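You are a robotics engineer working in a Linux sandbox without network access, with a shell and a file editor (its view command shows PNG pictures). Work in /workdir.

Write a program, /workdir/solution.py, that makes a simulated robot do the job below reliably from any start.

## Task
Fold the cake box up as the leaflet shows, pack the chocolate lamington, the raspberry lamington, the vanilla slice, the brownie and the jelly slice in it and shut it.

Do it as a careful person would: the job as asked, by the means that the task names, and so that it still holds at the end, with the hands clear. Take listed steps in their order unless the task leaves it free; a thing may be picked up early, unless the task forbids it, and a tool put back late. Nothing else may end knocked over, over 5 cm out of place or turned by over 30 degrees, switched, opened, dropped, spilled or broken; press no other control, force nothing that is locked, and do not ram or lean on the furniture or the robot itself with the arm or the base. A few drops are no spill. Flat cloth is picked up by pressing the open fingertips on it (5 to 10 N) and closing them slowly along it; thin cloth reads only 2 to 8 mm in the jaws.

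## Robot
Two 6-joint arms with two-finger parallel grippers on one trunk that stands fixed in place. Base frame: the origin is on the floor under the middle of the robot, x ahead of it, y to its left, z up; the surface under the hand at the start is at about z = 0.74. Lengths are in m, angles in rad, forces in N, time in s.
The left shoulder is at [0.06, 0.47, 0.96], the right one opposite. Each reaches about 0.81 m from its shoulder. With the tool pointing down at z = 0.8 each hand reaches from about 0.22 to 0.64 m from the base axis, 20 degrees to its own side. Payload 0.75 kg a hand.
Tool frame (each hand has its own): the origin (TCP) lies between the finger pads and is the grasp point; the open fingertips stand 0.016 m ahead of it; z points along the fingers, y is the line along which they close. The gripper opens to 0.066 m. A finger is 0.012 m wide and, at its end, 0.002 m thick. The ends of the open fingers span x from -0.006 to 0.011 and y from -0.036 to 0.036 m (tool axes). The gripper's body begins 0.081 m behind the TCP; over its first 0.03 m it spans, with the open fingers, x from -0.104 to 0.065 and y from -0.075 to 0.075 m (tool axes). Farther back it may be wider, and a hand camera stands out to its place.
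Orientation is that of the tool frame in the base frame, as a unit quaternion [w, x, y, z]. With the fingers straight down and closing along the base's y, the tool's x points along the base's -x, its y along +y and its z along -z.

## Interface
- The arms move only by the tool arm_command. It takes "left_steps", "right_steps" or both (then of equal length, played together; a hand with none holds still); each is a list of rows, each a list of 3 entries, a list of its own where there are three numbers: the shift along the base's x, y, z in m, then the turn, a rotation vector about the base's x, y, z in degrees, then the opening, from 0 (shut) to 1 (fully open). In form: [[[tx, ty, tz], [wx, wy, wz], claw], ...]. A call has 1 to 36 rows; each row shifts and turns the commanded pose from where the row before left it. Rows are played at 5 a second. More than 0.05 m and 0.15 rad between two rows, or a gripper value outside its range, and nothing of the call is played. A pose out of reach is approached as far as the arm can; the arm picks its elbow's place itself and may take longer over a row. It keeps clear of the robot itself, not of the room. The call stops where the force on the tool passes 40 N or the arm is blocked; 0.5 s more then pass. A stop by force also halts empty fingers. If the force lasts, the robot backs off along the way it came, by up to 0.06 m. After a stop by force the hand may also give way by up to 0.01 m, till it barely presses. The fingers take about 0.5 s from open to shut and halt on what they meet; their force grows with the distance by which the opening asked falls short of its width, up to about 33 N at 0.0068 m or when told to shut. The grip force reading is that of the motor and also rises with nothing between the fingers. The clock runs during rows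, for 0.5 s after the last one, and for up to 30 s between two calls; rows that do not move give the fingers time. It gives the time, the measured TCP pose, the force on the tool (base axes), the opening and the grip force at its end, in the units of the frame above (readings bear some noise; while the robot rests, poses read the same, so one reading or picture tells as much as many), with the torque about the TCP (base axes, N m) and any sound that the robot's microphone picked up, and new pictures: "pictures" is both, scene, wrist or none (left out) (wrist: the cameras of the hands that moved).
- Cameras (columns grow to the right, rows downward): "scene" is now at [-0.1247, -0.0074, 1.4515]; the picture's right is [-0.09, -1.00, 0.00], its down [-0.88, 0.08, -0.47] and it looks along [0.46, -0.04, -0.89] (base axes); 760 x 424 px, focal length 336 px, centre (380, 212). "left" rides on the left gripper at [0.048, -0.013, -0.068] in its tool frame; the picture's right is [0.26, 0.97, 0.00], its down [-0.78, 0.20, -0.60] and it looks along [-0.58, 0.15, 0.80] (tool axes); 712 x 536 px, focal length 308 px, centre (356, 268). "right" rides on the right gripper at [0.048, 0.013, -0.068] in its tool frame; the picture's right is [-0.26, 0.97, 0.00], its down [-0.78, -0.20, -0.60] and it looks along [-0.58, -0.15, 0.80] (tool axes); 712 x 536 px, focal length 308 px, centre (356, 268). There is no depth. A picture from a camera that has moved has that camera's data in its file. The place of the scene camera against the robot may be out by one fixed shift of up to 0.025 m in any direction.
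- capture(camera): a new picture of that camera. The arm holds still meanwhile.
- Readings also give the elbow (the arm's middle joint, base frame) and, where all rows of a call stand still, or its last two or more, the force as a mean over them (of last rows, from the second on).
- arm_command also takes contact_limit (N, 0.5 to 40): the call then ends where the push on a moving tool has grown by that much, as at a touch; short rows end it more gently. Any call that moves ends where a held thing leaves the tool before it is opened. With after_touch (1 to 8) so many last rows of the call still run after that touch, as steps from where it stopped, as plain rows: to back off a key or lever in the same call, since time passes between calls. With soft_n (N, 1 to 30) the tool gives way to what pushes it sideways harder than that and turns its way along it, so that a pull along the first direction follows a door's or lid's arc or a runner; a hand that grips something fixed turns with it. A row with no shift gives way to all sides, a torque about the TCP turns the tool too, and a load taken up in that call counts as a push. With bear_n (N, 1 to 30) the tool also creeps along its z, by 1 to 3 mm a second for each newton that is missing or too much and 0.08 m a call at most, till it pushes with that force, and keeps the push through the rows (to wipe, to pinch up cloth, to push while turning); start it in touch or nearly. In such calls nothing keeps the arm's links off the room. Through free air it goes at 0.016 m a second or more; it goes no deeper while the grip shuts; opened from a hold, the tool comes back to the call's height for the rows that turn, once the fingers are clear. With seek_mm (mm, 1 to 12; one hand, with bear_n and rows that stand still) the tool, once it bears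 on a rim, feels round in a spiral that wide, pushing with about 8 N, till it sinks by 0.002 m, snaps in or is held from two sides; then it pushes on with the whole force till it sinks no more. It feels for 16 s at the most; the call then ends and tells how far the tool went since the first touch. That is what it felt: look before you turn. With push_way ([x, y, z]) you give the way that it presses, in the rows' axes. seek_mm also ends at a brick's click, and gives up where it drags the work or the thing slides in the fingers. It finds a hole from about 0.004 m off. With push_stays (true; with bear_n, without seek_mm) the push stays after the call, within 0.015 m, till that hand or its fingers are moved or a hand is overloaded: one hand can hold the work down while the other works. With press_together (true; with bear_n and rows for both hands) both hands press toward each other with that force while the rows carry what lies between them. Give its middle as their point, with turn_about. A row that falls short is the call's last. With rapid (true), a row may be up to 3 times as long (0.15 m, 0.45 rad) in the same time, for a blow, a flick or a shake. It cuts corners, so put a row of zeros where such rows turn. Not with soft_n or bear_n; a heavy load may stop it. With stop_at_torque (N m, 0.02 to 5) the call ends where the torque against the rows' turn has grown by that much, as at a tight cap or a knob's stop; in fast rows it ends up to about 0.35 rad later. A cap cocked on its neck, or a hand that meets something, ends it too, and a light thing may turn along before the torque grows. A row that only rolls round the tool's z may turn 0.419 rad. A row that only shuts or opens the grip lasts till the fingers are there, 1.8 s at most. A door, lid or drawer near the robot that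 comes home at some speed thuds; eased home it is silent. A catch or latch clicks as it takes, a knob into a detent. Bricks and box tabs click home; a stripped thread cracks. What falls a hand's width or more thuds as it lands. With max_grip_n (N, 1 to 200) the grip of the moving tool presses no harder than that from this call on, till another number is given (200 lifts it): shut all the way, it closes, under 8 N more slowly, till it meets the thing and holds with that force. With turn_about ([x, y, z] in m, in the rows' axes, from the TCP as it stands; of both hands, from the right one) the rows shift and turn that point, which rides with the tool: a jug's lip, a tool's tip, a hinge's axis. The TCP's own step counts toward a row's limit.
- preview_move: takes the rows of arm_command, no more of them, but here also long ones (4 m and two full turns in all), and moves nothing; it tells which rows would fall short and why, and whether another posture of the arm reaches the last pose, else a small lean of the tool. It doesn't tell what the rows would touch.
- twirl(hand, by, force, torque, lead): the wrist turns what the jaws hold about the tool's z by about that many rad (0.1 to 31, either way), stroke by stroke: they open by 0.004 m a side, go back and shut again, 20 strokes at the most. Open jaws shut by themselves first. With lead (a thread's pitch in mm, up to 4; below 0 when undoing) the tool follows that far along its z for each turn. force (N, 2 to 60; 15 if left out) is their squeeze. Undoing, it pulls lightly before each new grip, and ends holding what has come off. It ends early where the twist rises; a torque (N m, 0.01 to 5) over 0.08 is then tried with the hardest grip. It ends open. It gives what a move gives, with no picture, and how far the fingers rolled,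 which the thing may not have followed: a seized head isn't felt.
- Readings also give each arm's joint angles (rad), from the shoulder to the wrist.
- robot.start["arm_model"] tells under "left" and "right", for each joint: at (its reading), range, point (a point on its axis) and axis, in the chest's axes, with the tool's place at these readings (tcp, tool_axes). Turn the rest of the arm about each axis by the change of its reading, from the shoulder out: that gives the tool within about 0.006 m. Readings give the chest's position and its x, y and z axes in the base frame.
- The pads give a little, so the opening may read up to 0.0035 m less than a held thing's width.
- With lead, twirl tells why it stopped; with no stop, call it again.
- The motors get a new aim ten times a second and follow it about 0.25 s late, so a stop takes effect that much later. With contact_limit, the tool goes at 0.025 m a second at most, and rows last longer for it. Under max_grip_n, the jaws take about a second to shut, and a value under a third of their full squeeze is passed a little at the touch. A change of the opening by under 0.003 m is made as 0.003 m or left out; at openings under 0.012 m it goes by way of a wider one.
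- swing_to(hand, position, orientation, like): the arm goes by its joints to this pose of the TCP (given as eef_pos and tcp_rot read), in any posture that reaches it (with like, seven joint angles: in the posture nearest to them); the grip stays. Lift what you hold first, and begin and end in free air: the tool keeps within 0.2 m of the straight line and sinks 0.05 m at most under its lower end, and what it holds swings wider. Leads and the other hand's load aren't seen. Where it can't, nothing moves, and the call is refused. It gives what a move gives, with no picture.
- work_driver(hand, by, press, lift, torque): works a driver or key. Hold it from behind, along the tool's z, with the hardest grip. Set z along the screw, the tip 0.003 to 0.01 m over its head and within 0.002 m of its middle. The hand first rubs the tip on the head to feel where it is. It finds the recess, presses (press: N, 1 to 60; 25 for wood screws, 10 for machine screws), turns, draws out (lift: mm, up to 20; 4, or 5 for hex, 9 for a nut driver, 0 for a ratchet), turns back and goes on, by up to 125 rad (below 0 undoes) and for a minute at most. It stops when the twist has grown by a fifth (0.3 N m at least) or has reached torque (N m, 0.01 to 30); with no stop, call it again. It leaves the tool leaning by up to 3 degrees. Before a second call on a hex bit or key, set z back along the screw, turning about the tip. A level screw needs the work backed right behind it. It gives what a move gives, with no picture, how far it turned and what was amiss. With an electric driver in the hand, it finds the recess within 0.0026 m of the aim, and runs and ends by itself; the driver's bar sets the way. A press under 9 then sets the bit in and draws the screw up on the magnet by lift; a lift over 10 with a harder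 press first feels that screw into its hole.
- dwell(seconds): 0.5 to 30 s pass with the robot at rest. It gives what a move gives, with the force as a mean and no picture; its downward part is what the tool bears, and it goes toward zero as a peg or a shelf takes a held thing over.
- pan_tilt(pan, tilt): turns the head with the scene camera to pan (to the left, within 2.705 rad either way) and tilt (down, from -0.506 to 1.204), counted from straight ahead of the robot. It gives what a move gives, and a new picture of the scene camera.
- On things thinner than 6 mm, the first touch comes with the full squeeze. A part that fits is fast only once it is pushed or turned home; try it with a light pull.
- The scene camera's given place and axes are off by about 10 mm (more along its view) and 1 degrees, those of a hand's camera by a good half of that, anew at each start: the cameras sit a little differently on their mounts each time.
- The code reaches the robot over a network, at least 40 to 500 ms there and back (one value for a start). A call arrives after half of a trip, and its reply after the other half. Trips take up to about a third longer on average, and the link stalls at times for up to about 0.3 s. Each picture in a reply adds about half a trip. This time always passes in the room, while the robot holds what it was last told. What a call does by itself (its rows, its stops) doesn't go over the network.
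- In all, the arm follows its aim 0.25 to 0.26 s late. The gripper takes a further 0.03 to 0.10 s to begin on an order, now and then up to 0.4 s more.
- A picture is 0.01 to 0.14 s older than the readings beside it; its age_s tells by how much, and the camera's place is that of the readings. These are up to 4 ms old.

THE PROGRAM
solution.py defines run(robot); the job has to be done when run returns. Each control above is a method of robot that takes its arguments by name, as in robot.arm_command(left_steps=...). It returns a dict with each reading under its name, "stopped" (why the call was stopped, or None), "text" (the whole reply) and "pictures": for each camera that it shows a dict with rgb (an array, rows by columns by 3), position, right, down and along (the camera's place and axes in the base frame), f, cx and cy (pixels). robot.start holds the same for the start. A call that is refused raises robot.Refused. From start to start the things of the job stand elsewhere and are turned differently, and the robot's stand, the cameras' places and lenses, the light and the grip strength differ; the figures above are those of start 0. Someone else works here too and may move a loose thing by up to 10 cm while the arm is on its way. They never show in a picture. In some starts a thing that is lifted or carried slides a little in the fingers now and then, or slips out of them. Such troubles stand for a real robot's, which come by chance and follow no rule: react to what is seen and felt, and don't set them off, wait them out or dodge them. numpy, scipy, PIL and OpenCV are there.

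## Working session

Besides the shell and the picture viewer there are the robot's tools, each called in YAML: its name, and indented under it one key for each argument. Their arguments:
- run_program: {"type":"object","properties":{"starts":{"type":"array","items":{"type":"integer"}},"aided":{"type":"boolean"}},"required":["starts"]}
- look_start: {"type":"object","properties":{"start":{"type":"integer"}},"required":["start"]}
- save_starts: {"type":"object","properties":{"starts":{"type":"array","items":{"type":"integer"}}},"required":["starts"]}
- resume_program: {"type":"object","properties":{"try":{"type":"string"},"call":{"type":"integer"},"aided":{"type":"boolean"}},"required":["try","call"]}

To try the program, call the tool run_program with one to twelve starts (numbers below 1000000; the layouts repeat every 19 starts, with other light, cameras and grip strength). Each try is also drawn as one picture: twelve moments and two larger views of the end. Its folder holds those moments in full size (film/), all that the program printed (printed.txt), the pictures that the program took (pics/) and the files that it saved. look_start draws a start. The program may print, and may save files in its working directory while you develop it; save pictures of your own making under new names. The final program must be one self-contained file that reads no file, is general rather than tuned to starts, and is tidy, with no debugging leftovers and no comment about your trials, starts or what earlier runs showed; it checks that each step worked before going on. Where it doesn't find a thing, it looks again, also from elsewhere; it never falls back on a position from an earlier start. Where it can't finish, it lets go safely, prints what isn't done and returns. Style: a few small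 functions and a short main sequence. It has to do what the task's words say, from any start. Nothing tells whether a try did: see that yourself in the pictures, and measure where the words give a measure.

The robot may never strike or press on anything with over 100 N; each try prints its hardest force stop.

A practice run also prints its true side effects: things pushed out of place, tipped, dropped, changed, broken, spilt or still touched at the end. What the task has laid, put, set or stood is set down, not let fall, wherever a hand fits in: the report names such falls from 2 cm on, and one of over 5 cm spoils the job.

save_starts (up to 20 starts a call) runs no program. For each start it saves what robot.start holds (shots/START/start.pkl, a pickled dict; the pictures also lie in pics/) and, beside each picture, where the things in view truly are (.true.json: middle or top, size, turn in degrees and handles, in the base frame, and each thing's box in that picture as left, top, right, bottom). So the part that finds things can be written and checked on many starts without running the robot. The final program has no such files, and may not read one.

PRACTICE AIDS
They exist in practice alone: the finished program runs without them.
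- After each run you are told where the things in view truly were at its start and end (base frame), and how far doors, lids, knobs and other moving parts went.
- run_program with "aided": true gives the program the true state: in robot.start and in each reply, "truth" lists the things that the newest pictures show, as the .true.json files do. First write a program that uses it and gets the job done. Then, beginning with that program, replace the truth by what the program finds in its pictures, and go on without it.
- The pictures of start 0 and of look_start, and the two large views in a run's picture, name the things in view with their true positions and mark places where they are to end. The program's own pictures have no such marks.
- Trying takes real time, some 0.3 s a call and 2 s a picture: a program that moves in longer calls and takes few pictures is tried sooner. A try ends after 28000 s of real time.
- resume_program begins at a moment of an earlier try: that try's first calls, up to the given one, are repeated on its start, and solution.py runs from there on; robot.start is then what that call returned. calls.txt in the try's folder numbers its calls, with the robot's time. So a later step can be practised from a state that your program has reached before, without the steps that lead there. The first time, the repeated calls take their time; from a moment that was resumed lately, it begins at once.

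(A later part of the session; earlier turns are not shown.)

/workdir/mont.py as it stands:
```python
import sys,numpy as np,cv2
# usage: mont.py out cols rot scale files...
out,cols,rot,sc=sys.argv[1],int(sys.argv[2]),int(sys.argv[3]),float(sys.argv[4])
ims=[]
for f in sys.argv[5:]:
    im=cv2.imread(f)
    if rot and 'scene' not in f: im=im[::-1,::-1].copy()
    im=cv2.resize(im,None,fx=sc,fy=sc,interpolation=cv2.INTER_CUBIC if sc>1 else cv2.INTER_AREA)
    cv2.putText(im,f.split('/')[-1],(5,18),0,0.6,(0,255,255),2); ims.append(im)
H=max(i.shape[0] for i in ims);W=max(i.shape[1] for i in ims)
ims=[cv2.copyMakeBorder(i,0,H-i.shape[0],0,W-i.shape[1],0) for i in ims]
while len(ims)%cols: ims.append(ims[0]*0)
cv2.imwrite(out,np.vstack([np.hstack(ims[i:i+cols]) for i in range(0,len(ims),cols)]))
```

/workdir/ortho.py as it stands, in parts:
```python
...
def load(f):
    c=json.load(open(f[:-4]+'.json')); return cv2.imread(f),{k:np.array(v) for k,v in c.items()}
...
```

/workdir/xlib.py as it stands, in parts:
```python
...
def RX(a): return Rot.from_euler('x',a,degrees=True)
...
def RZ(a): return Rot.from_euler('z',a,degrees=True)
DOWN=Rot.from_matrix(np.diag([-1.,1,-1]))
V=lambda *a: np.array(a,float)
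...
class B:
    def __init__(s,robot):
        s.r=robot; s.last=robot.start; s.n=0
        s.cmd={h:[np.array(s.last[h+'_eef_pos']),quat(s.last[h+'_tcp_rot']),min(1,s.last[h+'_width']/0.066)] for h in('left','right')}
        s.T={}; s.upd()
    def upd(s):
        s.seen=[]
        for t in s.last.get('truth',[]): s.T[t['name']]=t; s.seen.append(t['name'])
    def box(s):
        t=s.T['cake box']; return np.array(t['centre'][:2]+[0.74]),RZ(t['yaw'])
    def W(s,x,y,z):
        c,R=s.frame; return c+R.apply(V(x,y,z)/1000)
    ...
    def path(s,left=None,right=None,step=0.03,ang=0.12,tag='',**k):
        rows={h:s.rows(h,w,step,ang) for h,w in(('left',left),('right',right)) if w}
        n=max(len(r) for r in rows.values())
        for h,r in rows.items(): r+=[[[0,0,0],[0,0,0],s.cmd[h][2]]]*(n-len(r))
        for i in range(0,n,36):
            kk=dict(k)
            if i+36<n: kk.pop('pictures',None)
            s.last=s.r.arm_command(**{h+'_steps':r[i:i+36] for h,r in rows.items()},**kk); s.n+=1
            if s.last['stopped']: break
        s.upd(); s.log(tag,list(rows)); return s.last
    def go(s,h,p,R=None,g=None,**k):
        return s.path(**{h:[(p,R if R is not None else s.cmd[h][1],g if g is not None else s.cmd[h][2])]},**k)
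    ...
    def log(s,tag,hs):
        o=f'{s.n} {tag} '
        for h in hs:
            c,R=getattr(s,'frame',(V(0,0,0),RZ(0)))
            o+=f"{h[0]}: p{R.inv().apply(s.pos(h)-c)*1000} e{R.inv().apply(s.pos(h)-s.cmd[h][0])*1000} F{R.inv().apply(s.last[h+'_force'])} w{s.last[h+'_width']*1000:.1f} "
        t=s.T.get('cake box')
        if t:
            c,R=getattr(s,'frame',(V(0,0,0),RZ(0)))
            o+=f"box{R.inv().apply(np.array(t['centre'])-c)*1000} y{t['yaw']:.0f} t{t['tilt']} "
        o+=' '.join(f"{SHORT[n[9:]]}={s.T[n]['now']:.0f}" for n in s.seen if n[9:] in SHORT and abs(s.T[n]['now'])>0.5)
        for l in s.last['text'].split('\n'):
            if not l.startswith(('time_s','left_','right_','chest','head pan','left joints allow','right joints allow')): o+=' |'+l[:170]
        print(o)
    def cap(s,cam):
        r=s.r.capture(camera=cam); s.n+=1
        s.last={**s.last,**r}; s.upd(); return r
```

run_program:
  starts: [14]
  aided: true

```text
start 14: the program ran to its end; ended at 30 s after 17 calls; force stops 0; side effects: none; picture: runs/006_start14/film.png
truly, at the start (base frame, m): cake box middle [0.388, 0.159, 0.741], turned 10.0 degrees; chocolate lamington middle [0.528, -0.206, 0.764], turned 105.0 degrees; cake box inside top [0.387, 0.161, 0.743], turned 10.0 degrees; raspberry lamington middle [0.509, -0.132, 0.764], turned 105.0 degrees; vanilla slice middle [0.446, -0.228, 0.763], turned 105.0 degrees; brownie middle [0.426, -0.153, 0.762], turned 105.0 degrees; jelly slice middle [0.353, -0.229, 0.763], turned 105.0 degrees; cake board middle [0.436, -0.191, 0.745], turned 105.0 degrees; cake box inner wall middle [0.42, -0.02, 0.741], turned to -0.0 degrees (shut 90.0, open 0.0); cake box left side middle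 [0.271, 0.138, 0.741], turned to 0.0 degrees (shut 90.0, open 0.0); cake box left front ear middle [0.293, 0.018, 0.741], turned to -0.0 degrees (shut 90.0, open 0.0); cake box wall top middle [0.415, 0.008, 0.741], turned to -0.0 degrees (shut 90.0, open 0.0); cake box front wall middle [0.41, 0.038, 0.741], turned to -0.0 degrees (shut 90.0, open 0.0); cake box left back ear middle [0.25, 0.259, 0.741], turned to 0.0 degrees (shut 90.0, open 0.0); cake box back wall middle [0.366, 0.28, 0.741], turned to -0.0 degrees (shut 90.0, open 0.0); cake box right front ear middle [0.526, 0.06, 0.741], turned to -0.0 degrees (shut 90.0, open 0.0)
truly, at the end (base frame, m): cake box middle [0.39, 0.149, 0.742], turned 9.0 degrees; chocolate lamington middle [0.528, -0.206, 0.764], turned 105.0 degrees; cake box inside top [0.39, 0.151, 0.743], turned 9.0 degrees; raspberry lamington middle [0.509, -0.132, 0.764], turned 105.0 degrees; vanilla slice middle [0.446, -0.228, 0.763], turned 105.0 degrees; brownie middle [0.426, -0.153, 0.762], turned 105.0 degrees; jelly slice middle [0.353, -0.229, 0.763], turned 105.0 degrees; cake box right side middle [0.507, 0.168, 0.742], turned to 1.2 degrees (shut 90.0, open 0.0); cake box right front ear middle [0.527, 0.047, 0.742], turned to 0.0 degrees (shut 90.0, open 0.0); cake box front wall middle [0.41, 0.028, 0.742], turned to 0.0 degrees (shut 90.0, open 0.0); cake box back wall middle [0.37, 0.271, 0.742], turned to 0.0 degrees (shut 90.0, open 0.0); cake box wall top middle [0.415, -0.002, 0.742], turned to -0.0 degrees (shut 90.0, open 0.0); cake box left side middle [0.274, 0.13, 0.742], turned to 0.0 degrees (shut 90.0, open 0.0); cake box inner wall middle [0.42, -0.031, 0.742], turned to -0.0 degrees (shut 90.0, open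 0.0); cake box left front ear middle [0.294, 0.009, 0.742], turned to 0.0 degrees (shut 90.0, open 0.0); cake box left back ear middle [0.254, 0.251, 0.742], turned to 0.0 degrees (shut 90.0, open 0.0)
truly, parts that move: cake box inner wall turns from 90 (shut) to 0 (open) degrees: -0 at the start, -0 to -0 on the way, -0 at the end; cake box left side turns from 90 (shut) to 0 (open) degrees: 0 at the start, 0 to 0 on the way, 0 at the end; cake box left front ear turns from 90 (shut) to 0 (open) degrees: -0 at the start, -0 to -0 on the way, 0 at the end; cake box wall top turns from 90 (shut) to 0 (open) degrees: -0 at the start, -0 to -0 on the way, -0 at the end; cake box front wall turns from 90 (shut) to 0 (open) degrees: -0 at the start, -0 to -0 on the way, 0 at the end; cake box left back ear turns from 90 (shut) to 0 (open) degrees: 0 at the start, 0 to 0 on the way, 0 at the end; cake box back wall turns from 90 (shut) to 0 (open) degrees: -0 at the start, -0 to -0 on the way, 0 at the end; cake box right front ear turns from 90 (shut) to 0 (open) degrees: -0 at the start, -0 to -0 on the way, 0 at the end
1  l: p[126.    2.9 120.7] e[-3.5  2.9  0.3] F[-8.8  7.6 -0.8] w66.1 box[0. 0. 1.] y10 t0 
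2  l: p[127.4   1.6  45.1] e[-2.1  1.6  4.7] F[ 1.8 -1.4  1.6] w66.1 box[0. 0. 1.] y10 t0 
3  l: p[127.4   1.5  22.5] e[-2.2  1.5  6.1] F[-5.1  4.3  8.1] w65.5 box[0. 0. 1.] y10 t0 
4 slide l: p[113.1   7.8  22.2] e[11.5  7.8  5.8] F[12.4 -7.5  4.1] w66.1 box[0. 0. 1.] y10 t0 
5 relax l: p[111.7   8.1  22.5] e[3.2 8.1 6.1] F[-5.1  7.1  6.4] w66.1 box[-2.   0.3  2. ] y10 t0 
6 inner down l: p[112.3   7.3  19.6] e[5.4 7.3 8.9] F[ 2.9  0.6 14.1] w66.1 box[-2.   0.3  1. ] y10 t0 
7 close l: p[111.9   6.3  20. ] e[5.  6.3 9.3] F[ 1.5  1.1 15.5] w63.8 box[-1.   0.2  1. ] y10 t0 
8 a3 l: p[108.2   4.6  20.9] e[2.3 4.6 8.7] F[-0.   0.9 11. ] w52.6 box[ 1.6 -2.3  1. ] y10 t0 RS=1
9 a6 l: p[105.9   2.3  21.4] e[0.9 2.3 7.7] F[ 0.9 -0.1 14.7] w41.2 box[ 5. -6.  1.] y10 t0 RS=1
10 a10 l: p[103.3   2.5  21.5] e[-0.2  2.5  5.9] F[ 1.1 -0.5 11.2] w33.9 box[ 6.8 -7.3  1. ] y10 t0 RS=1
11 a15 l: p[102.    3.8  22.2] e[0.5 3.8 4.3] F[ 2.6 -1.   8.9] w33.6 box[ 6.8 -7.3  1. ] y10 t0 RS=1
12 a20 l: p[101.    5.1  22.5] e[1.7 5.1 2.6] F[ 2.2 -0.8  7.9] w33.3 box[ 6.8 -7.3  1. ] y10 t0 RS=1
13 a30 l: p[98.7  8.3 23.5] e[4.2 8.3 0.1] F[ 5.4 -2.3  3.3] w32.8 box[ 6.8 -7.3  1. ] y10 t0 RS=1
14 a40 l: p[92.6  6.8 25.1] e[ 3.4  6.8 -0.9] F[ 3.3 -2.8  0.1] w32.8 box[ 3.4 -9.7  1. ] y10 t0 RS=1
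15 a50 l: p[82.9 -0.3 32.1] e[-0.5 -0.3  4.5] F[ 1.3 -0.5  0.6] w33.6 box[  2.  -11.5   1. ] y9 t0 RS=1
16 open l: p[86.7  0.4 37.4] e[3.3 0.4 9.8] F[ 0.5 -1.1  8.4] w64.4 box[  2.2 -10.5   1. ] y9 t0 RS=1
17 up l: p[82.4  3.  80.3] e[-1.   3.  -7.3] F[ 2.7 -4.  -3.9] w66.1 box[  0.2 -10.2   2. ] y9 t0 RS=1
```

```bash
cd /workdir; cat > last.sh <<'E'
#!/bin/bash
# last.sh cam from to cols scale : montage of the newest run's pictures
P=$(ls -d runs/* | sort | tail -1)/pics
python3 mont.py a.png ${4:-2} 1 ${5:-1} $(ls $P/*$1*.png | sed -n "$2,$3p")
E
chmod +x last.sh; ./last.sh left 2 5 2 0.9
```

```text
(no output)
```

View /workdir/a.png

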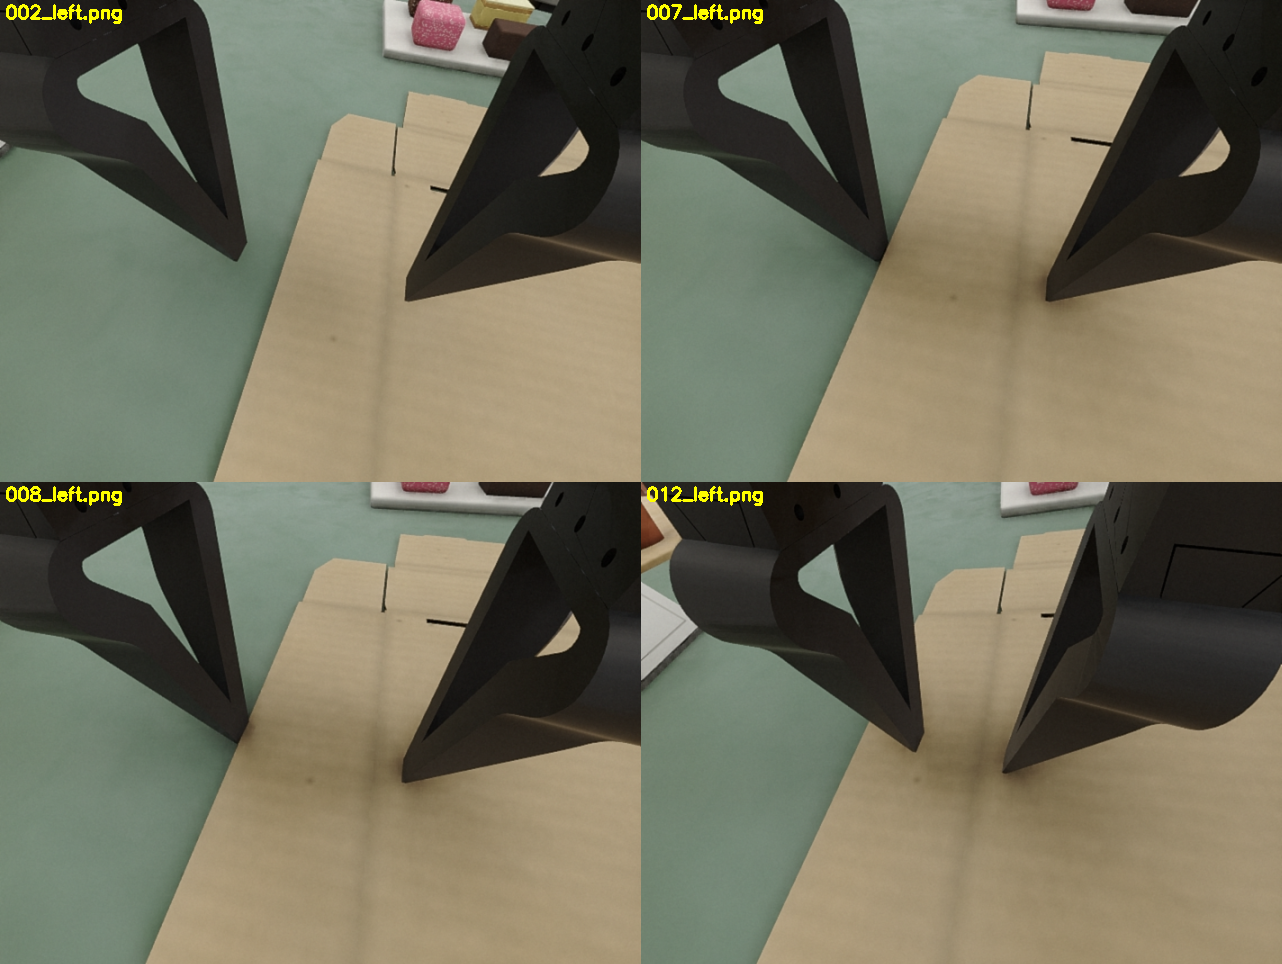

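```bash
cd /workdir; sed -i "s/{s.T\[n\]\['now'\]:.0f}/{s.T[n]['now']:.1f}/; s/abs(s.T\[n\]\['now'\])>0.5/abs(s.T[n]['now'])>0.25/" xlib.py; cat > exp.py <<'E'
def run(robot):
    b=B(robot); b.frame=b.box(); c,Rb=b.frame
    def tcp(x,y,z,a,w=66):
        R=Rb*RX(a)*DOWN
        offs=[R.apply(V(0,s*w/2000,.016)) for s in(1,-1)]
        o=min(offs,key=lambda o:o[2])
        return b.W(x,y,z)-o,R,w/66
    RL=Rb*RX(-20)*DOWN
    b.path(left=[(b.W(0,-40,100),RL,1)],right=[tcp(0,-225,100,45)])
    b.path(left=[(b.W(0,-40,40),RL,1)],right=[tcp(0,-225,15,45)],pictures='both')
    b.go('left',b.W(0,-40,16),step=0.005)
    b.path(right=[tcp(0,-225,-3,45)],step=0.005)
    for y in (-215,-208,-201,-194,-187,-180): b.path(right=[tcp(0,y,-3,45)],step=0.005,tag=f'y{y}')
    b.cap('right')
    for y,z in ((-180,5),(-178,10),(-175,15),(-170,20),(-160,30),(-150,40)): b.path(right=[tcp(0,y,z,45)],step=0.005,tag=f'y{y} z{z}')
    b.cap('right')
    b.path(right=[tcp(0,-225,40,45)],step=0.01,tag='back',pictures='both')
E
cat xlib.py exp.py > solution.py
```

```text
(no output)
```

run_program:
  starts: [16]
  aided: true

```text
start 16: the program ran to its end; ended at 26 s after 19 calls; force stops 0; side effects: slice box is still touched; picture: runs/007_start16/film.png
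truly, at the start (base frame, m): cake box middle [0.343, 0.17, 0.741], turned 9.0 degrees; chocolate lamington middle [0.384, -0.314, 0.764], turned -17.0 degrees; cake box inside top [0.343, 0.171, 0.743], turned 9.0 degrees; raspberry lamington middle [0.458, -0.336, 0.764], turned -17.0 degrees; vanilla slice middle [0.408, -0.232, 0.763], turned -17.0 degrees; brownie middle [0.482, -0.255, 0.762], turned -17.0 degrees; jelly slice middle [0.456, -0.153, 0.763], turned -17.0 degrees; cake box front wall middle [0.363, 0.048, 0.741], turned to -0.0 degrees (shut 90.0, open 0.0); cake box wall top middle [0.368, 0.018, 0.741], turned to -0.0 degrees (shut 90.0, open 0.0); cake board middle [0.445, -0.243, 0.745], turned -17.0 degrees; cake box inner wall middle [0.372, -0.011, 0.741], turned to -0.0 degrees (shut 90.0, open 0.0); cake box left front ear middle [0.246, 0.03, 0.741], turned to -0.0 degrees (shut 90.0, open 0.0); cake box right front ear middle [0.479, 0.068, 0.741], turned to -0.0 degrees (shut 90.0, open 0.0); cake box left side middle [0.227, 0.151, 0.741], turned to 0.0 degrees (shut 90.0, open 0.0); cake box right side middle [0.46, 0.189, 0.741], turned to 0.0 degrees (shut 90.0, open 0.0); cake box back wall middle [0.324, 0.291, 0.741], turned to -0.0 degrees (shut 90.0, open 0.0)
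truly, at the end (base frame, m): cake box middle [0.346, 0.176, 0.741], turned 10.0 degrees; chocolate lamington middle [0.384, -0.314, 0.764], turned -17.0 degrees; cake box inside top [0.345, 0.178, 0.743], turned 10.0 degrees; raspberry lamington middle [0.458, -0.336, 0.764], turned -17.0 degrees; vanilla slice middle [0.408, -0.232, 0.763], turned -17.0 degrees; brownie middle [0.482, -0.255, 0.762], turned -17.0 degrees; jelly slice middle [0.456, -0.153, 0.763], turned -17.0 degrees; cake box inner wall middle [0.378, -0.003, 0.743], turned to 0.4 degrees (shut 90.0, open 0.0); cake box wall top middle [0.373, 0.026, 0.742], turned to 0.4 degrees (shut 90.0, open 0.0); cake box front wall middle [0.368, 0.055, 0.742], turned to 0.7 degrees (shut 90.0, open 0.0); cake box left side middle [0.229, 0.155, 0.742], turned to 0.0 degrees (shut 90.0, open 0.0); cake box right side middle [0.462, 0.197, 0.742], turned to 0.0 degrees (shut 90.0, open 0.0); cake box left front ear middle [0.252, 0.034, 0.742], turned to 0.0 degrees (shut 90.0, open 0.0); cake box right front ear middle [0.484, 0.077, 0.742], turned to 0.0 degrees (shut 90.0, open 0.0); cake box back wall middle [0.323, 0.297, 0.741], turned to 0.0 degrees (shut 90.0, open 0.0); cake box left back ear middle [0.207, 0.275, 0.742], turned to 0.0 degrees (shut 90.0, open 0.0)
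truly, parts that move: cake box front wall turns from 90 (shut) to 0 (open) degrees: -0 at the start, -0 to 0.7 on the way, 0.7 at the end; cake box wall top turns from 90 (shut) to 0 (open) degrees: -0 at the start, -0 to 5.3 on the way, 0.4 at the end; cake box inner wall turns from 90 (shut) to 0 (open) degrees: -0 at the start, -0 to 5.8 on the way, 0.4 at the end; cake box left front ear turns from 90 (shut) to 0 (open) degrees: -0 at the start, -0 to -0 on the way, 0 at the end; cake box right front ear turns from 90 (shut) to 0 (open) degrees: -0 at the start, -0 to -0 on the way, 0 at the end; cake box left side turns from 90 (shut) to 0 (open) degrees: 0 at the start, 0 to 0 on the way, 0 at the end; cake box right side turns from 90 (shut) to 0 (open) degrees: 0 at the start, 0 to 0 on the way, 0 at the end; cake box back wall turns from 90 (shut) to 0 (open) degrees: -0 at the start, -0 to -0 on the way, 0 at the end
1  l: p[ -1.9 -40.4 100. ] e[-1.9 -0.4  0. ] F[ 3.1 -3.  -0.8] w66.1 r: p[  -2.2 -216.   132.1] e[-2.2 -3.  -2.5] F[-5.2 -3.   1.8] w66.1 box[0. 0. 1.] y9 t0 
2  l: p[ -3.4 -41.3  48.1] e[-3.4 -1.3  8.1] F[ 0.1 -0.6  2.7] w66.1 r: p[   0.5 -213.8   51.6] e[ 0.5 -0.8  2. ] F[1.4 0.2 1.9] w66.1 box[0. 0. 1.] y9 t0 
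3  l: p[ -0.9 -41.1  32.2] e[-0.9 -1.1 16.2] F[-3.9  6.4 21. ] w66.1 box[ 0.8 -1.1  1. ] y9 t0 
4  r: p[   0.6 -214.7   41.5] e[ 0.6 -1.8  9.9] F[ -8.8 -10.3  17.6] w65.2 box[ 0.8 -1.1  1. ] y9 t0 
5 y-215 r: p[   3.7 -213.5   41.5] e[  3.7 -10.5   9.9] F[-15.5 -16.8  23.9] w65.0 box[ 0.8 -1.1  1. ] y9 t0 
6 y-208 r: p[   7.2 -209.9   41.5] e[  7.2 -13.9   9.9] F[-12.5 -16.4  21.1] w65.2 box[ 0.8 -1.1  1. ] y9 t0 
7 y-201 r: p[  11.4 -205.6   41.8] e[ 11.4 -16.6  10.2] F[-11.6 -16.5  21.3] w65.3 box[ 0.8 -1.1  1. ] y9 t0 
8 y-194 r: p[  18.3 -200.8   42. ] e[ 18.3 -18.9  10.4] F[ -3.1 -12.3  16.3] w65.5 box[ 0.8 -1.1  1. ] y9 t0 
9 y-187 r: p[  25.6 -200.5   42. ] e[ 25.6 -25.5  10.4] F[ -5.1 -14.7  16.3] w65.9 box[ 0.8 -1.1  1. ] y9 t0 
10 y-180 r: p[  32.4 -200.3   41.9] e[ 32.4 -32.3  10.3] F[ -3.1 -17.8  17.9] w66.1 box[ 0.8 -1.1  1. ] y9 t0 
12 y-180 z5 r: p[  31.7 -200.3   42. ] e[ 31.7 -32.3   2.4] F[ -0.5 -11.7  10.7] w65.9 box[ 0.8 -1.1  1. ] y9 t0 
13 y-178 z10 r: p[  30.  -200.    41.8] e[ 30.  -34.   -2.8] F[ -0.5 -12.    8.9] w66.1 box[ 0.8 -1.1  1. ] y9 t0 
14 y-175 z15 r: p[  28.8 -199.5   41.7] e[ 28.8 -36.5  -7.9] F[ -0.7 -12.9   6.5] w66.1 box[ 0.8 -1.1  1. ] y9 t0 
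15 y-170 z20 r: p[  28.3 -198.9   41.4] e[ 28.3 -40.9 -13.2] F[ -4.2 -16.5   1.9] w66.1 box[ 0.8 -1.1  1. ] y9 t0 
16 y-160 z30 r: p[  31.5 -195.6   45.8] e[ 31.5 -47.7 -18.8] F[ -5.5 -19.8   0.7] w66.1 box[2.1 0.7 1. ] y10 t0 IW=1.5 WT=1.4
17 y-150 z40 r: p[  35.5 -189.3   53. ] e[ 35.5 -51.3 -21.6] F[ -4.1 -19.7  -0.1] w66.1 box[2.9 5.6 1. ] y10 t0 IW=5.7 WT=5.3
19 back r: p[  -2.1 -216.5   62.6] e[ -2.1  -3.6 -12. ] F[ 5.9  4.1 -4.5] w66.1 box[3.9 5.5 1. ] y10 t0 IW=0.4 WT=0.4 FW=0.7
```

```bash
cd /workdir; P=runs/007_start16/pics; ls $P/*.png | xargs -n1 basename | tr '\n' ' '; python3 mont.py a.png 2 1 0.9 $(ls $P/*right.png | sed -n '2,4p') $(ls $P/*scene.png | tail -1)
```

```text
000_left.png 000_right.png 000_scene.png 002_left.png 002_right.png 002_scene.png 012_right.png 021_right.png 022_right.png 022_scene.png 
```

View /workdir/a.png

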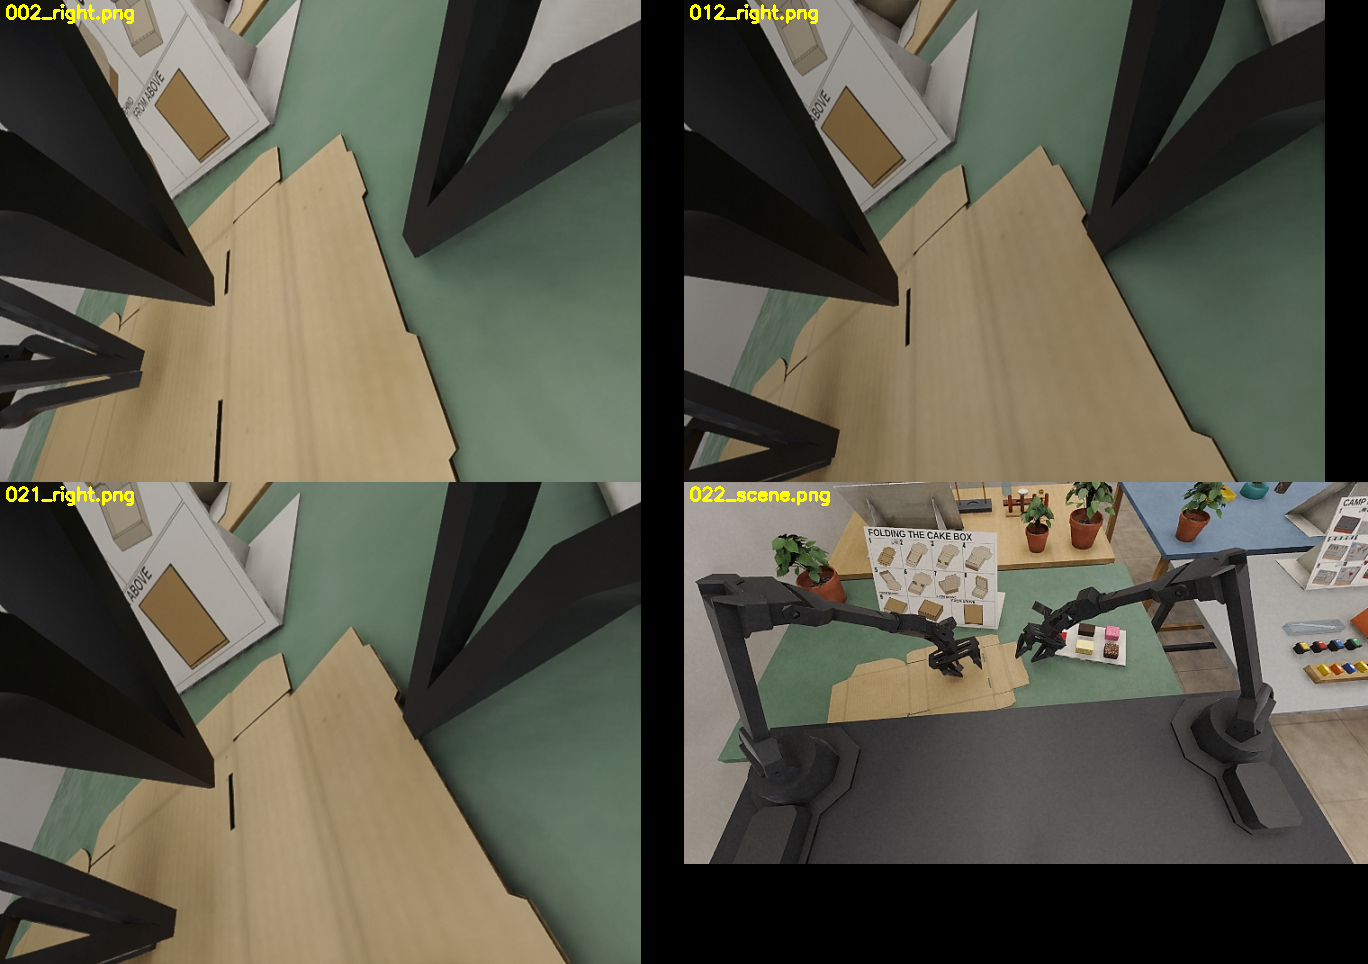

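```bash
cd /workdir
python3 - <<'E'
s=open('/workdir/xlib.py').read()
s=s.replace("s.T={}; s.upd()","s.T={}; s.rec=[]; s.upd()")
s=s.replace("        s.upd(); s.log(tag,list(rows)); return s.last","        s.upd(); s.keep(tag); s.log(tag,list(rows)); return s.last")
s=s.replace("    def cap(s,cam):","""    def keep(s,tag):
        d={k:v for k,v in s.last.items()}
        d['tag']=tag; d['cmd']={h:(c[0].copy(),c[1].as_matrix(),c[2]) for h,c in s.cmd.items()}; d['T']=dict(s.T)
        s.rec.append(d)
    def save(s):
        pickle.dump({'start':s.r.start,'rec':s.rec},open('rec.pkl','wb'))
    def cap(s,cam):""")
s=s.replace("s.last={**s.last,**r}; s.upd(); return r","s.last={**s.last,**r}; s.upd(); s.keep('cap'); return r")
s=s.replace("        print(o)","        if not getattr(s,'quiet',0) or '|' in o: print(o)")
open('/workdir/xlib.py','w').write(s)
E
cat > exp.py <<'E'
def run(robot):
    b=B(robot); b.frame=b.box(); c,Rb=b.frame; b.quiet=1
    rng=np.random.default_rng(1)
    b.go('right',V(.3,-.4,1.05),DOWN)
    for h in('left','right'):
        for i in range(22):
            if h=='left':
                p=V(rng.uniform(.33,.42),rng.uniform(.0,.4),rng.uniform(.81,.93)); t=rng.uniform(-20,20,2); yaw=rng.uniform(-130,90)
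            else:
                p=V(rng.uniform(.33,.42),rng.uniform(-.1,.06),rng.uniform(.82,.93)); t=V(rng.uniform(15,45),rng.uniform(-20,5)); yaw=rng.uniform(0,120)
            R=Rot.from_rotvec(np.radians([t[0],t[1],0]))*RZ(yaw)*DOWN
            b.go(h,p,R,pictures='wrist',tag=h)
        b.go('left',V(.3,.5,1.05),DOWN)
    b.cap('scene')
    b.save()
E
cat xlib.py exp.py > solution.py
```

```text
(no output)
```

run_program:
  starts: [14,35]
  aided: true

```text
start 14: the program ran to its end; ended at 120 s after 48 calls; force stops 0; side effects: none; picture: runs/008_start14/film.png
truly, at the start (base frame, m): cake box middle [0.388, 0.159, 0.741], turned 10.0 degrees; chocolate lamington middle [0.528, -0.206, 0.764], turned 105.0 degrees; cake box inside top [0.387, 0.161, 0.743], turned 10.0 degrees; raspberry lamington middle [0.509, -0.132, 0.764], turned 105.0 degrees; vanilla slice middle [0.446, -0.228, 0.763], turned 105.0 degrees; brownie middle [0.426, -0.153, 0.762], turned 105.0 degrees; jelly slice middle [0.353, -0.229, 0.763], turned 105.0 degrees; cake board middle [0.436, -0.191, 0.745], turned 105.0 degrees; cake box inner wall middle [0.42, -0.02, 0.741], turned to -0.0 degrees (shut 90.0, open 0.0); cake box left side middle [0.271, 0.138, 0.741], turned to 0.0 degrees (shut 90.0, open 0.0); cake box left front ear middle [0.293, 0.018, 0.741], turned to -0.0 degrees (shut 90.0, open 0.0); cake box wall top middle [0.415, 0.008, 0.741], turned to -0.0 degrees (shut 90.0, open 0.0); cake box front wall middle [0.41, 0.038, 0.741], turned to -0.0 degrees (shut 90.0, open 0.0); cake box left back ear middle [0.25, 0.259, 0.741], turned to 0.0 degrees (shut 90.0, open 0.0); cake box back wall middle [0.366, 0.28, 0.741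], turned to -0.0 degrees (shut 90.0, open 0.0); cake box right front ear middle [0.526, 0.06, 0.741], turned to -0.0 degrees (shut 90.0, open 0.0)
truly, at the end (base frame, m): cake box middle [0.388, 0.159, 0.741], turned 10.0 degrees; chocolate lamington middle [0.528, -0.206, 0.764], turned 105.0 degrees; cake box inside top [0.387, 0.161, 0.743], turned 10.0 degrees; raspberry lamington middle [0.509, -0.132, 0.764], turned 105.0 degrees; vanilla slice middle [0.446, -0.228, 0.763], turned 105.0 degrees; brownie middle [0.426, -0.153, 0.762], turned 105.0 degrees; jelly slice middle [0.353, -0.229, 0.763], turned 105.0 degrees; cake box left front ear middle [0.293, 0.018, 0.741], turned to -0.0 degrees (shut 90.0, open 0.0); cake box inner wall middle [0.42, -0.02, 0.741], turned to -0.0 degrees (shut 90.0, open 0.0); cake box wall top middle [0.415, 0.008, 0.741], turned to -0.0 degrees (shut 90.0, open 0.0); cake box front wall middle [0.41, 0.038, 0.741], turned to -0.0 degrees (shut 90.0, open 0.0); cake box left side middle [0.271, 0.138, 0.741], turned to 0.0 degrees (shut 90.0, open 0.0); cake board middle [0.436, -0.191, 0.745], turned 105.0 degrees; cake box right front ear middle [0.526, 0.06, 0.741], turned to -0.0 degrees (shut 90.0, open 0.0); cake box right side middle [0.504, 0.18, 0.741], turned to 0.0 degrees (shut 90.0, open 0.0); cake box left back ear middle [0.25, 0.259, 0.741], turned to 0.0 degrees (shut 90.0, open 0.0)
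truly, parts that move: cake box inner wall turns from 90 (shut) to 0 (open) degrees: -0 at the start, -0 to -0 on the way, -0 at the end; cake box left side turns from 90 (shut) to 0 (open) degrees: 0 at the start, 0 to 0 on the way, 0 at the end; cake box left front ear turns from 90 (shut) to 0 (open) degrees: -0 at the start, -0 to -0 on the way, -0 at the end; cake box wall top turns from 90 (shut) to 0 (open) degrees: -0 at the start, -0 to -0 on the way, -0 at the end; cake box front wall turns from 90 (shut) to 0 (open) degrees: -0 at the start, -0 to -0 on the way, -0 at the end; cake box left back ear turns from 90 (shut) to 0 (open) degrees: 0 at the start, 0 to 0 on the way, 0 at the end; cake box back wall turns from 90 (shut) to 0 (open) degrees: -0 at the start, -0 to -0 on the way, -0 at the end; cake box right front ear turns from 90 (shut) to 0 (open) degrees: -0 at the start, -0 to -0 on the way, -0 at the end
11 left l: p[ -61.9 -112.1  174.3] e[0.2 5.3 1.7] F[-3.8  8.4 -1.2] w66.1 box[0. 0. 1.] y10 t0  |left hand out of reach, approached as far as the arm can: row 12 (row 12: the arm is stretched; short by 0.003 m and 0.017 rad)
12 left l: p[ -61.6 -125.7  159.5] e[-1.6 22.3 12. ] F[-3.3  5.1  0. ] w66.1 box[0. 0. 1.] y10 t0  |left hand out of reach, approached as far as the arm can: row 4 (row 4: the arm is stretched; short by 0.005 m and 0.052 rad)

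start 35: the program ran to its end; ended at 114 s after 48 calls; force stops 0; side effects: none; picture: runs/008_start35/film.png
truly, at the start (base frame, m): cake box middle [0.343, 0.17, 0.741], turned 9.0 degrees; chocolate lamington middle [0.384, -0.314, 0.764], turned -17.0 degrees; cake box inside top [0.343, 0.171, 0.743], turned 9.0 degrees; raspberry lamington middle [0.458, -0.336, 0.764], turned -17.0 degrees; vanilla slice middle [0.408, -0.232, 0.763], turned -17.0 degrees; brownie middle [0.482, -0.255, 0.762], turned -17.0 degrees; jelly slice middle [0.456, -0.153, 0.763], turned -17.0 degrees; cake box wall top middle [0.368, 0.018, 0.741], turned to -0.0 degrees (shut 90.0, open 0.0); cake box inner wall middle [0.372, -0.011, 0.741], turned to -0.0 degrees (shut 90.0, open 0.0); cake box front wall middle [0.363, 0.048, 0.741], turned to -0.0 degrees (shut 90.0, open 0.0); cake box left front ear middle [0.246, 0.03, 0.741], turned to -0.0 degrees (shut 90.0, open 0.0); cake box right front ear middle [0.479, 0.068, 0.741], turned to -0.0 degrees (shut 90.0, open 0.0); cake box left side middle [0.227, 0.151, 0.741], turned to 0.0 degrees (shut 90.0, open 0.0); cake box right side middle [0.46, 0.189, 0.741], turned to 0.0 degrees (shut 90.0, open 0.0); cake board middle [0.445, -0.243, 0.745], turned -17.0 degrees; cake box back wall middle [0.324, 0.291, 0.741], turned to -0.0 degrees (shut 90.0, open 0.0)
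truly, at the end (base frame, m): cake box middle [0.343, 0.17, 0.741], turned 9.0 degrees; chocolate lamington middle [0.384, -0.314, 0.764], turned -17.0 degrees; cake box inside top [0.343, 0.171, 0.743], turned 9.0 degrees; raspberry lamington middle [0.458, -0.336, 0.764], turned -17.0 degrees; vanilla slice middle [0.408, -0.232, 0.763], turned -17.0 degrees; brownie middle [0.482, -0.255, 0.762], turned -17.0 degrees; jelly slice middle [0.456, -0.153, 0.763], turned -17.0 degrees; cake box inner wall middle [0.372, -0.011, 0.741], turned to -0.0 degrees (shut 90.0, open 0.0); cake box wall top middle [0.368, 0.018, 0.741], turned to -0.0 degrees (shut 90.0, open 0.0); cake box front wall middle [0.363, 0.048, 0.741], turned to -0.0 degrees (shut 90.0, open 0.0); cake box left front ear middle [0.246, 0.03, 0.741], turned to -0.0 degrees (shut 90.0, open 0.0); cake box right front ear middle [0.479, 0.068, 0.741], turned to -0.0 degrees (shut 90.0, open 0.0); cake box left side middle [0.227, 0.151, 0.741], turned to 0.0 degrees (shut 90.0, open 0.0); cake board middle [0.445, -0.243, 0.745], turned -17.0 degrees; cake box right side middle [0.46, 0.189, 0.741], turned to 0.0 degrees (shut 90.0, open 0.0); cake box lid flap middle [0.287, 0.52, 0.741], turned to 0.0 degrees (shut 90.0, open 0.0)
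truly, parts that move: cake box wall top turns from 90 (shut) to 0 (open) degrees: -0 at the start, -0 to -0 on the way, -0 at the end; cake box inner wall turns from 90 (shut) to 0 (open) degrees: -0 at the start, -0 to -0 on the way, -0 at the end; cake box front wall turns from 90 (shut) to 0 (open) degrees: -0 at the start, -0 to -0 on the way, -0 at the end; cake box left front ear turns from 90 (shut) to 0 (open) degrees: -0 at the start, -0 to -0 on the way, -0 at the end; cake box right front ear turns from 90 (shut) to 0 (open) degrees: -0 at the start, -0 to -0 on the way, -0 at the end; cake box left side turns from 90 (shut) to 0 (open) degrees: 0 at the start, 0 to 0 on the way, 0 at the end; cake box right side turns from 90 (shut) to 0 (open) degrees: 0 at the start, 0 to 0 on the way, 0 at the end; cake box back wall turns from 90 (shut) to 0 (open) degrees: -0 at the start, -0 to -0 on the way, -0 at the end
11 left l: p[ -16.5 -132.3  177.9] e[0.8 4.  5.3] F[-4.1  7.2  0. ] w66.0 box[0. 0. 1.] y9 t0  |left hand out of reach, approached as far as the arm can: row 12 (row 12: the arm is stretched; short by 0.005 m and 0.017 rad)
12 left l: p[ -15.6 -146.9  160.2] e[-0.9 20.1 12.7] F[-2.1  3.2  0.2] w66.0 box[0. 0. 1.] y9 t0  |left hand out of reach, approached as far as the arm can: row 5 (row 5: the arm is stretched; short by 0.007 m and 0.105 rad)
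```

```bash
cd /workdir; ls runs/008_start14 | head; cat > kin.py <<'E'
import numpy as np
from scipy.spatial.transform import Rotation as Rot
J6=[0,1,3,4,5,6]
def quat(q): return Rot.from_quat([q[1],q[2],q[3],q[0]])
class Kin:
    def __init__(s,start,h):
        m=start['arm_model'][h]; c=np.array(start['chest position'])
        s.at=np.array(m['at'])[J6]; s.pt=np.array(m['point'])[J6]+c; s.ax=np.array(m['axis'])[J6]; s.ax/=np.linalg.norm(s.ax,axis=1)[:,None]
        s.p0=np.array(m['tcp'])+c; s.R0=Rot.from_matrix(np.array(m['tool_axes']).T).as_matrix(); s.range=np.array(m['range'])[J6]
    def fk(s,q):
        R=np.eye(3); t=np.zeros(3); A=[];P=[]
        for i in range(6):
            A.append(R@s.ax[i]); P.append(R@s.pt[i]+t)
            Q=Rot.from_rotvec(s.ax[i]*(q[i]-s.at[i])).as_matrix()
            t=t+R@(s.pt[i]-Q@s.pt[i]); R=R@Q
        p=R@s.p0+t; A=np.array(A);P=np.array(P)
        return p,R@s.R0,np.vstack([np.cross(A,p-P).T,A.T])
    def ik(s,p,R,q):
        q=np.array(q,float)
        for _ in range(30):
            p1,R1,J=s.fk(q); e=np.r_[p-p1,Rot.from_matrix(R@R1.T).as_rotvec()]
            if np.abs(e).max()<1e-6: break
            q+=np.linalg.solve(J.T@J+1e-5*np.eye(6),J.T@e)
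        return q
E
cat > an1.py <<'E'
from kin import *
import pickle
np.set_printoptions(precision=2,suppress=True,linewidth=200)
for run in ('008_start14','008_start35'):
  D=pickle.load(open(f'runs/{run}/rec.pkl','rb'))
  for h in('left','right'):
    K=Kin(D['start'],h); E=[];T=[]
    for i,r in enumerate(D['rec']):
        if r['tag']!=h or (h=='left' and i>9): continue
        q=np.array(r[h+'_joint angles'])[J6]; p,R,J=K.fk(q)
        qc=K.ik(r['cmd'][h][0],r['cmd'][h][1],q)
        tau=J.T@np.r_[r[h+'_force'],r[h+'_wrist_torque']]
        E.append(q-qc);T.append(tau)
        if run=='008_start14': print(h,(p-r[h+'_eef_pos'])*1000,np.degrees((Rot.from_matrix(R)*quat(r[h+'_tcp_rot']).inv()).as_rotvec()),np.degrees(q-qc),tau)
    E=np.array(E);T=np.array(T); print('K',(E*T).sum(0)/(E*E).sum(0),'rmsE deg',np.degrees(E.std(0)),'mean',np.degrees(E.mean(0)),'rmsT',T.std(0))
E
python3 an1.py
```

```text
calls.txt
film
film.png
pics
printed.txt
rec.pkl
solution.py
left [-0.28  0.12  0.28] [-0.04 -0.05  0.14] [-0.69 -1.66 -0.23  2.41  1.36 -2.39] [ 0.05 -0.69 -0.82 -0.08 -0.08  0.03]
left [-0.35 -0.07  0.07] [ 0.07 -0.09 -0.1 ] [-0.46 -0.69  0.76  0.29  0.57 -0.58] [ 0.42  0.87  2.47 -0.38  1.26 -0.03]
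left [-0.03 -0.34  0.12] [-0.09 -0.02  0.05] [-0.94 -0.46 -0.6   3.98  1.92 -4.12] [ 0.28  0.   -1.65  0.07 -0.83  0.01]
left [ 0.02 -0.1   0.23] [-0.12 -0.1   0.05] [ 0.38 -0.6   0.56 -1.54  0.73  1.16] [ 0.28  0.55  2.18 -0.05  1.29 -0.04]
left [-0.28 -0.33  0.43] [-0.03  0.03 -0.04] [ 0.82  0.08 -0.15 -2.    0.8   2.46] [ 0.12  0.03 -1.82 -0.04 -1.   -0.06]
left [-0.5  -0.22 -0.01] [-0.1  -0.   -0.09] [ 0.74 -1.07  1.97 -1.02 -0.39  0.44] [0.05 1.3  2.84 0.05 2.2  0.03]
left [-0.67 -0.05  0.07] [ 0.02 -0.03 -0.12] [ 0.91 -0.08  0.05 -1.44  0.12  2.13] [-0.15  0.43 -1.5   0.1  -0.98 -0.  ]
left [-0.74 -0.13 -0.2 ] [ 0.04  0.01 -0.05] [ 0.22 -0.72  1.42 -0.   -0.56  0.62] [ 0.22  0.77  2.43  0.15  1.48 -0.  ]
left [-0.24 -0.07  0.18] [-0.   -0.07 -0.04] [ 0.73 -0.12 -0.12 -0.07  0.53  0.44] [ 0.53  0.28 -1.52  0.05 -1.02  0.  ]
K [  0.6  -18.67 108.36  -0.13 -23.52  -0.49] rmsE deg [0.67 0.51 0.8  1.86 0.74 1.99] mean [ 0.19 -0.59  0.41  0.07  0.56  0.02] rmsT [0.2  0.55 1.98 0.15 1.22 0.03]
right [-0.55 -0.   -0.  ] [-0.08  0.05  0.11] [-0.54 -0.2   0.5   0.78  1.56 -0.65] [ 0.42  0.33  2.02 -0.35  1.24 -0.1 ]
right [ 0.24 -0.64 -0.39] [-0.02  0.15 -0.21] [-0.26  0.71  0.72  1.47 -0.72 -1.09] [-0.23  0.5  -1.33  0.08 -0.71  0.04]
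right [ 0.33 -0.12  0.27] [ 0.03  0.03 -0.05] [-0.09 -0.55  1.66  0.88 -0.89 -0.85] [ 0.93 -0.15  1.4  -0.13  0.85 -0.05]
right [-0.09 -0.78 -0.08] [-0.09 -0.12 -0.01] [-0.6   1.4  -0.38 -0.77  1.92  0.67] [-0.35  1.13 -1.32  0.08 -0.64 -0.04]
right [-0.09  0.13 -0.54] [-0.04 -0.05  0.06] [-0.64  1.35 -0.82 -2.38  1.93  2.45] [-0.25  1.83 -0.53  0.11 -0.62  0.05]
right [0.17 0.15 0.45] [ 0.02 -0.08 -0.02] [-0.69 -0.37  0.77  2.47  0.95 -2.2 ] [-0.17  0.31  1.69 -0.1   1.04  0.02]
right [-0.21 -0.14 -0.25] [-0.03  0.05 -0.09] [-0.26 -0.48  1.36  0.59 -0.4  -0.35] [ 0.19  1.29  2.72 -0.14  1.58 -0.01]
right [-0.65  0.28 -0.21] [-0.03  0.05  0.16] [-0.06  0.62  0.19  0.33 -0.07 -0.31] [-0.17 -0.52 -1.51  0.17 -0.72 -0.06]
right [ 0.15 -0.44 -0.39] [-0.   -0.02  0.04] [-0.32  1.28 -0.07  0.24  0.61 -0.88] [-0.29  1.55 -0.68  0.05 -0.24 -0.01]
right [-0.89  0.08 -0.74] [0.05 0.08 0.1 ] [-0.2   0.54  0.51  1.23  0.78 -0.27] [ 0.33  0.72  1.15 -0.1   0.51  0.07]
right [ 0.14 -0.24 -0.4 ] [-0.05  0.04 -0.02] [-0.27 -0.51  1.02  2.28  0.55 -2.1 ] [ 0.34 -0.03  1.8   0.03  1.14  0.07]
right [-0.68  0.02 -0.15] [-0.06  0.02 -0.01] [ 0.04  1.16 -0.39  0.79  0.52 -0.09] [-0.55  0.14 -1.81 -0.01 -1.29 -0.08]
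right [ 0.2  -0.25  0.4 ] [-0.06  0.02 -0.06] [-0.35 -0.65  1.65  0.84 -0.9  -0.61] [ 0.1   0.15  2.01 -0.11  1.53  0.04]
right [-0.33 -0.44 -0.56] [-0.09 -0.03 -0.01] [-0.52  1.82 -0.31  1.73  1.14 -1.74] [-0.81  1.2  -1.4  -0.02 -1.07 -0.03]
right [-0.63 -0.53 -0.83] [-0.13  0.01 -0.  ] [-0.38  1.59 -1.57  2.3   2.91 -1.97] [-0.27  0.69 -1.31  0.07 -0.76  0.03]
right [-0.65 -0.08  0.04] [-0.    0.1   0.04] [ 0.13 -0.36  0.69  1.13 -0.51 -0.51] [ 0.2  -0.53  0.94 -0.04  0.39  0.01]
right [ 0.17 -0.07  0.08] [-0.02  0.   -0.02] [-0.37  1.17 -0.67  0.93  1.95 -1.07] [-0.18  1.13 -0.97  0.01 -0.69 -0.05]
right [ 0.01 -0.28  0.25] [-0.05  0.08  0.03] [ 0.42 -0.37  0.93 -0.37 -0.85  0.57] [ 0.98  0.67  2.11 -0.32  1.31 -0.05]
right [-0.04 -0.25  0.2 ] [ 0.02 -0.08 -0.08] [ 0.02  1.03  0.08  2.21  0.02 -1.96] [-0.38  1.48 -1.02 -0.08 -0.59 -0.1 ]
right [-0.39  0.44  0.15] [ 0.05 -0.04  0.05] [ 0.61  0.76  0.97 -0.32 -1.07  0.54] [ 0.15  2.    1.19 -0.2   0.01 -0.01]
right [-0.75  0.22 -0.36] [ 0.02  0.03 -0.07] [ 0.29 -0.21  0.84 -0.37 -0.24  1.08] [ 0.12 -0.52  1.39  0.08  0.89  0.03]
right [ 0.11 -0.21  0.04] [ 0.09  0.03 -0.1 ] [ 0.51  1.27 -0.07  0.27 -0.81  0.25] [-0.24  1.21 -1.39  0.08 -0.55 -0.05]
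K [ 17.97  42.86  76.11  -1.27 -13.66   0.34] rmsE deg [0.36 0.81 0.81 1.13 1.12 1.13] mean [-0.16  0.5   0.35  0.74  0.38 -0.51] rmsT [0.43 0.74 1.5  0.13 0.92 0.05]
K [ -5.68  -8.95  93.4   -0.33 -14.31  -0.78] rmsE deg [0.57 0.35 0.72 2.11 0.81 2.2 ] mean [ 0.14 -0.79 -0.    0.03  1.1  -0.1 ] rmsT [0.33 0.48 1.89 0.05 1.17 0.04]
K [ 29.02  43.4   76.39  -1.91 -20.13   0.31] rmsE deg [0.31 0.78 0.76 1.03 0.92 0.97] mean [-0.1   0.55  0.39  0.43  0.29 -0.2 ] rmsT [0.5  0.65 1.56 0.11 1.   0.04]
```

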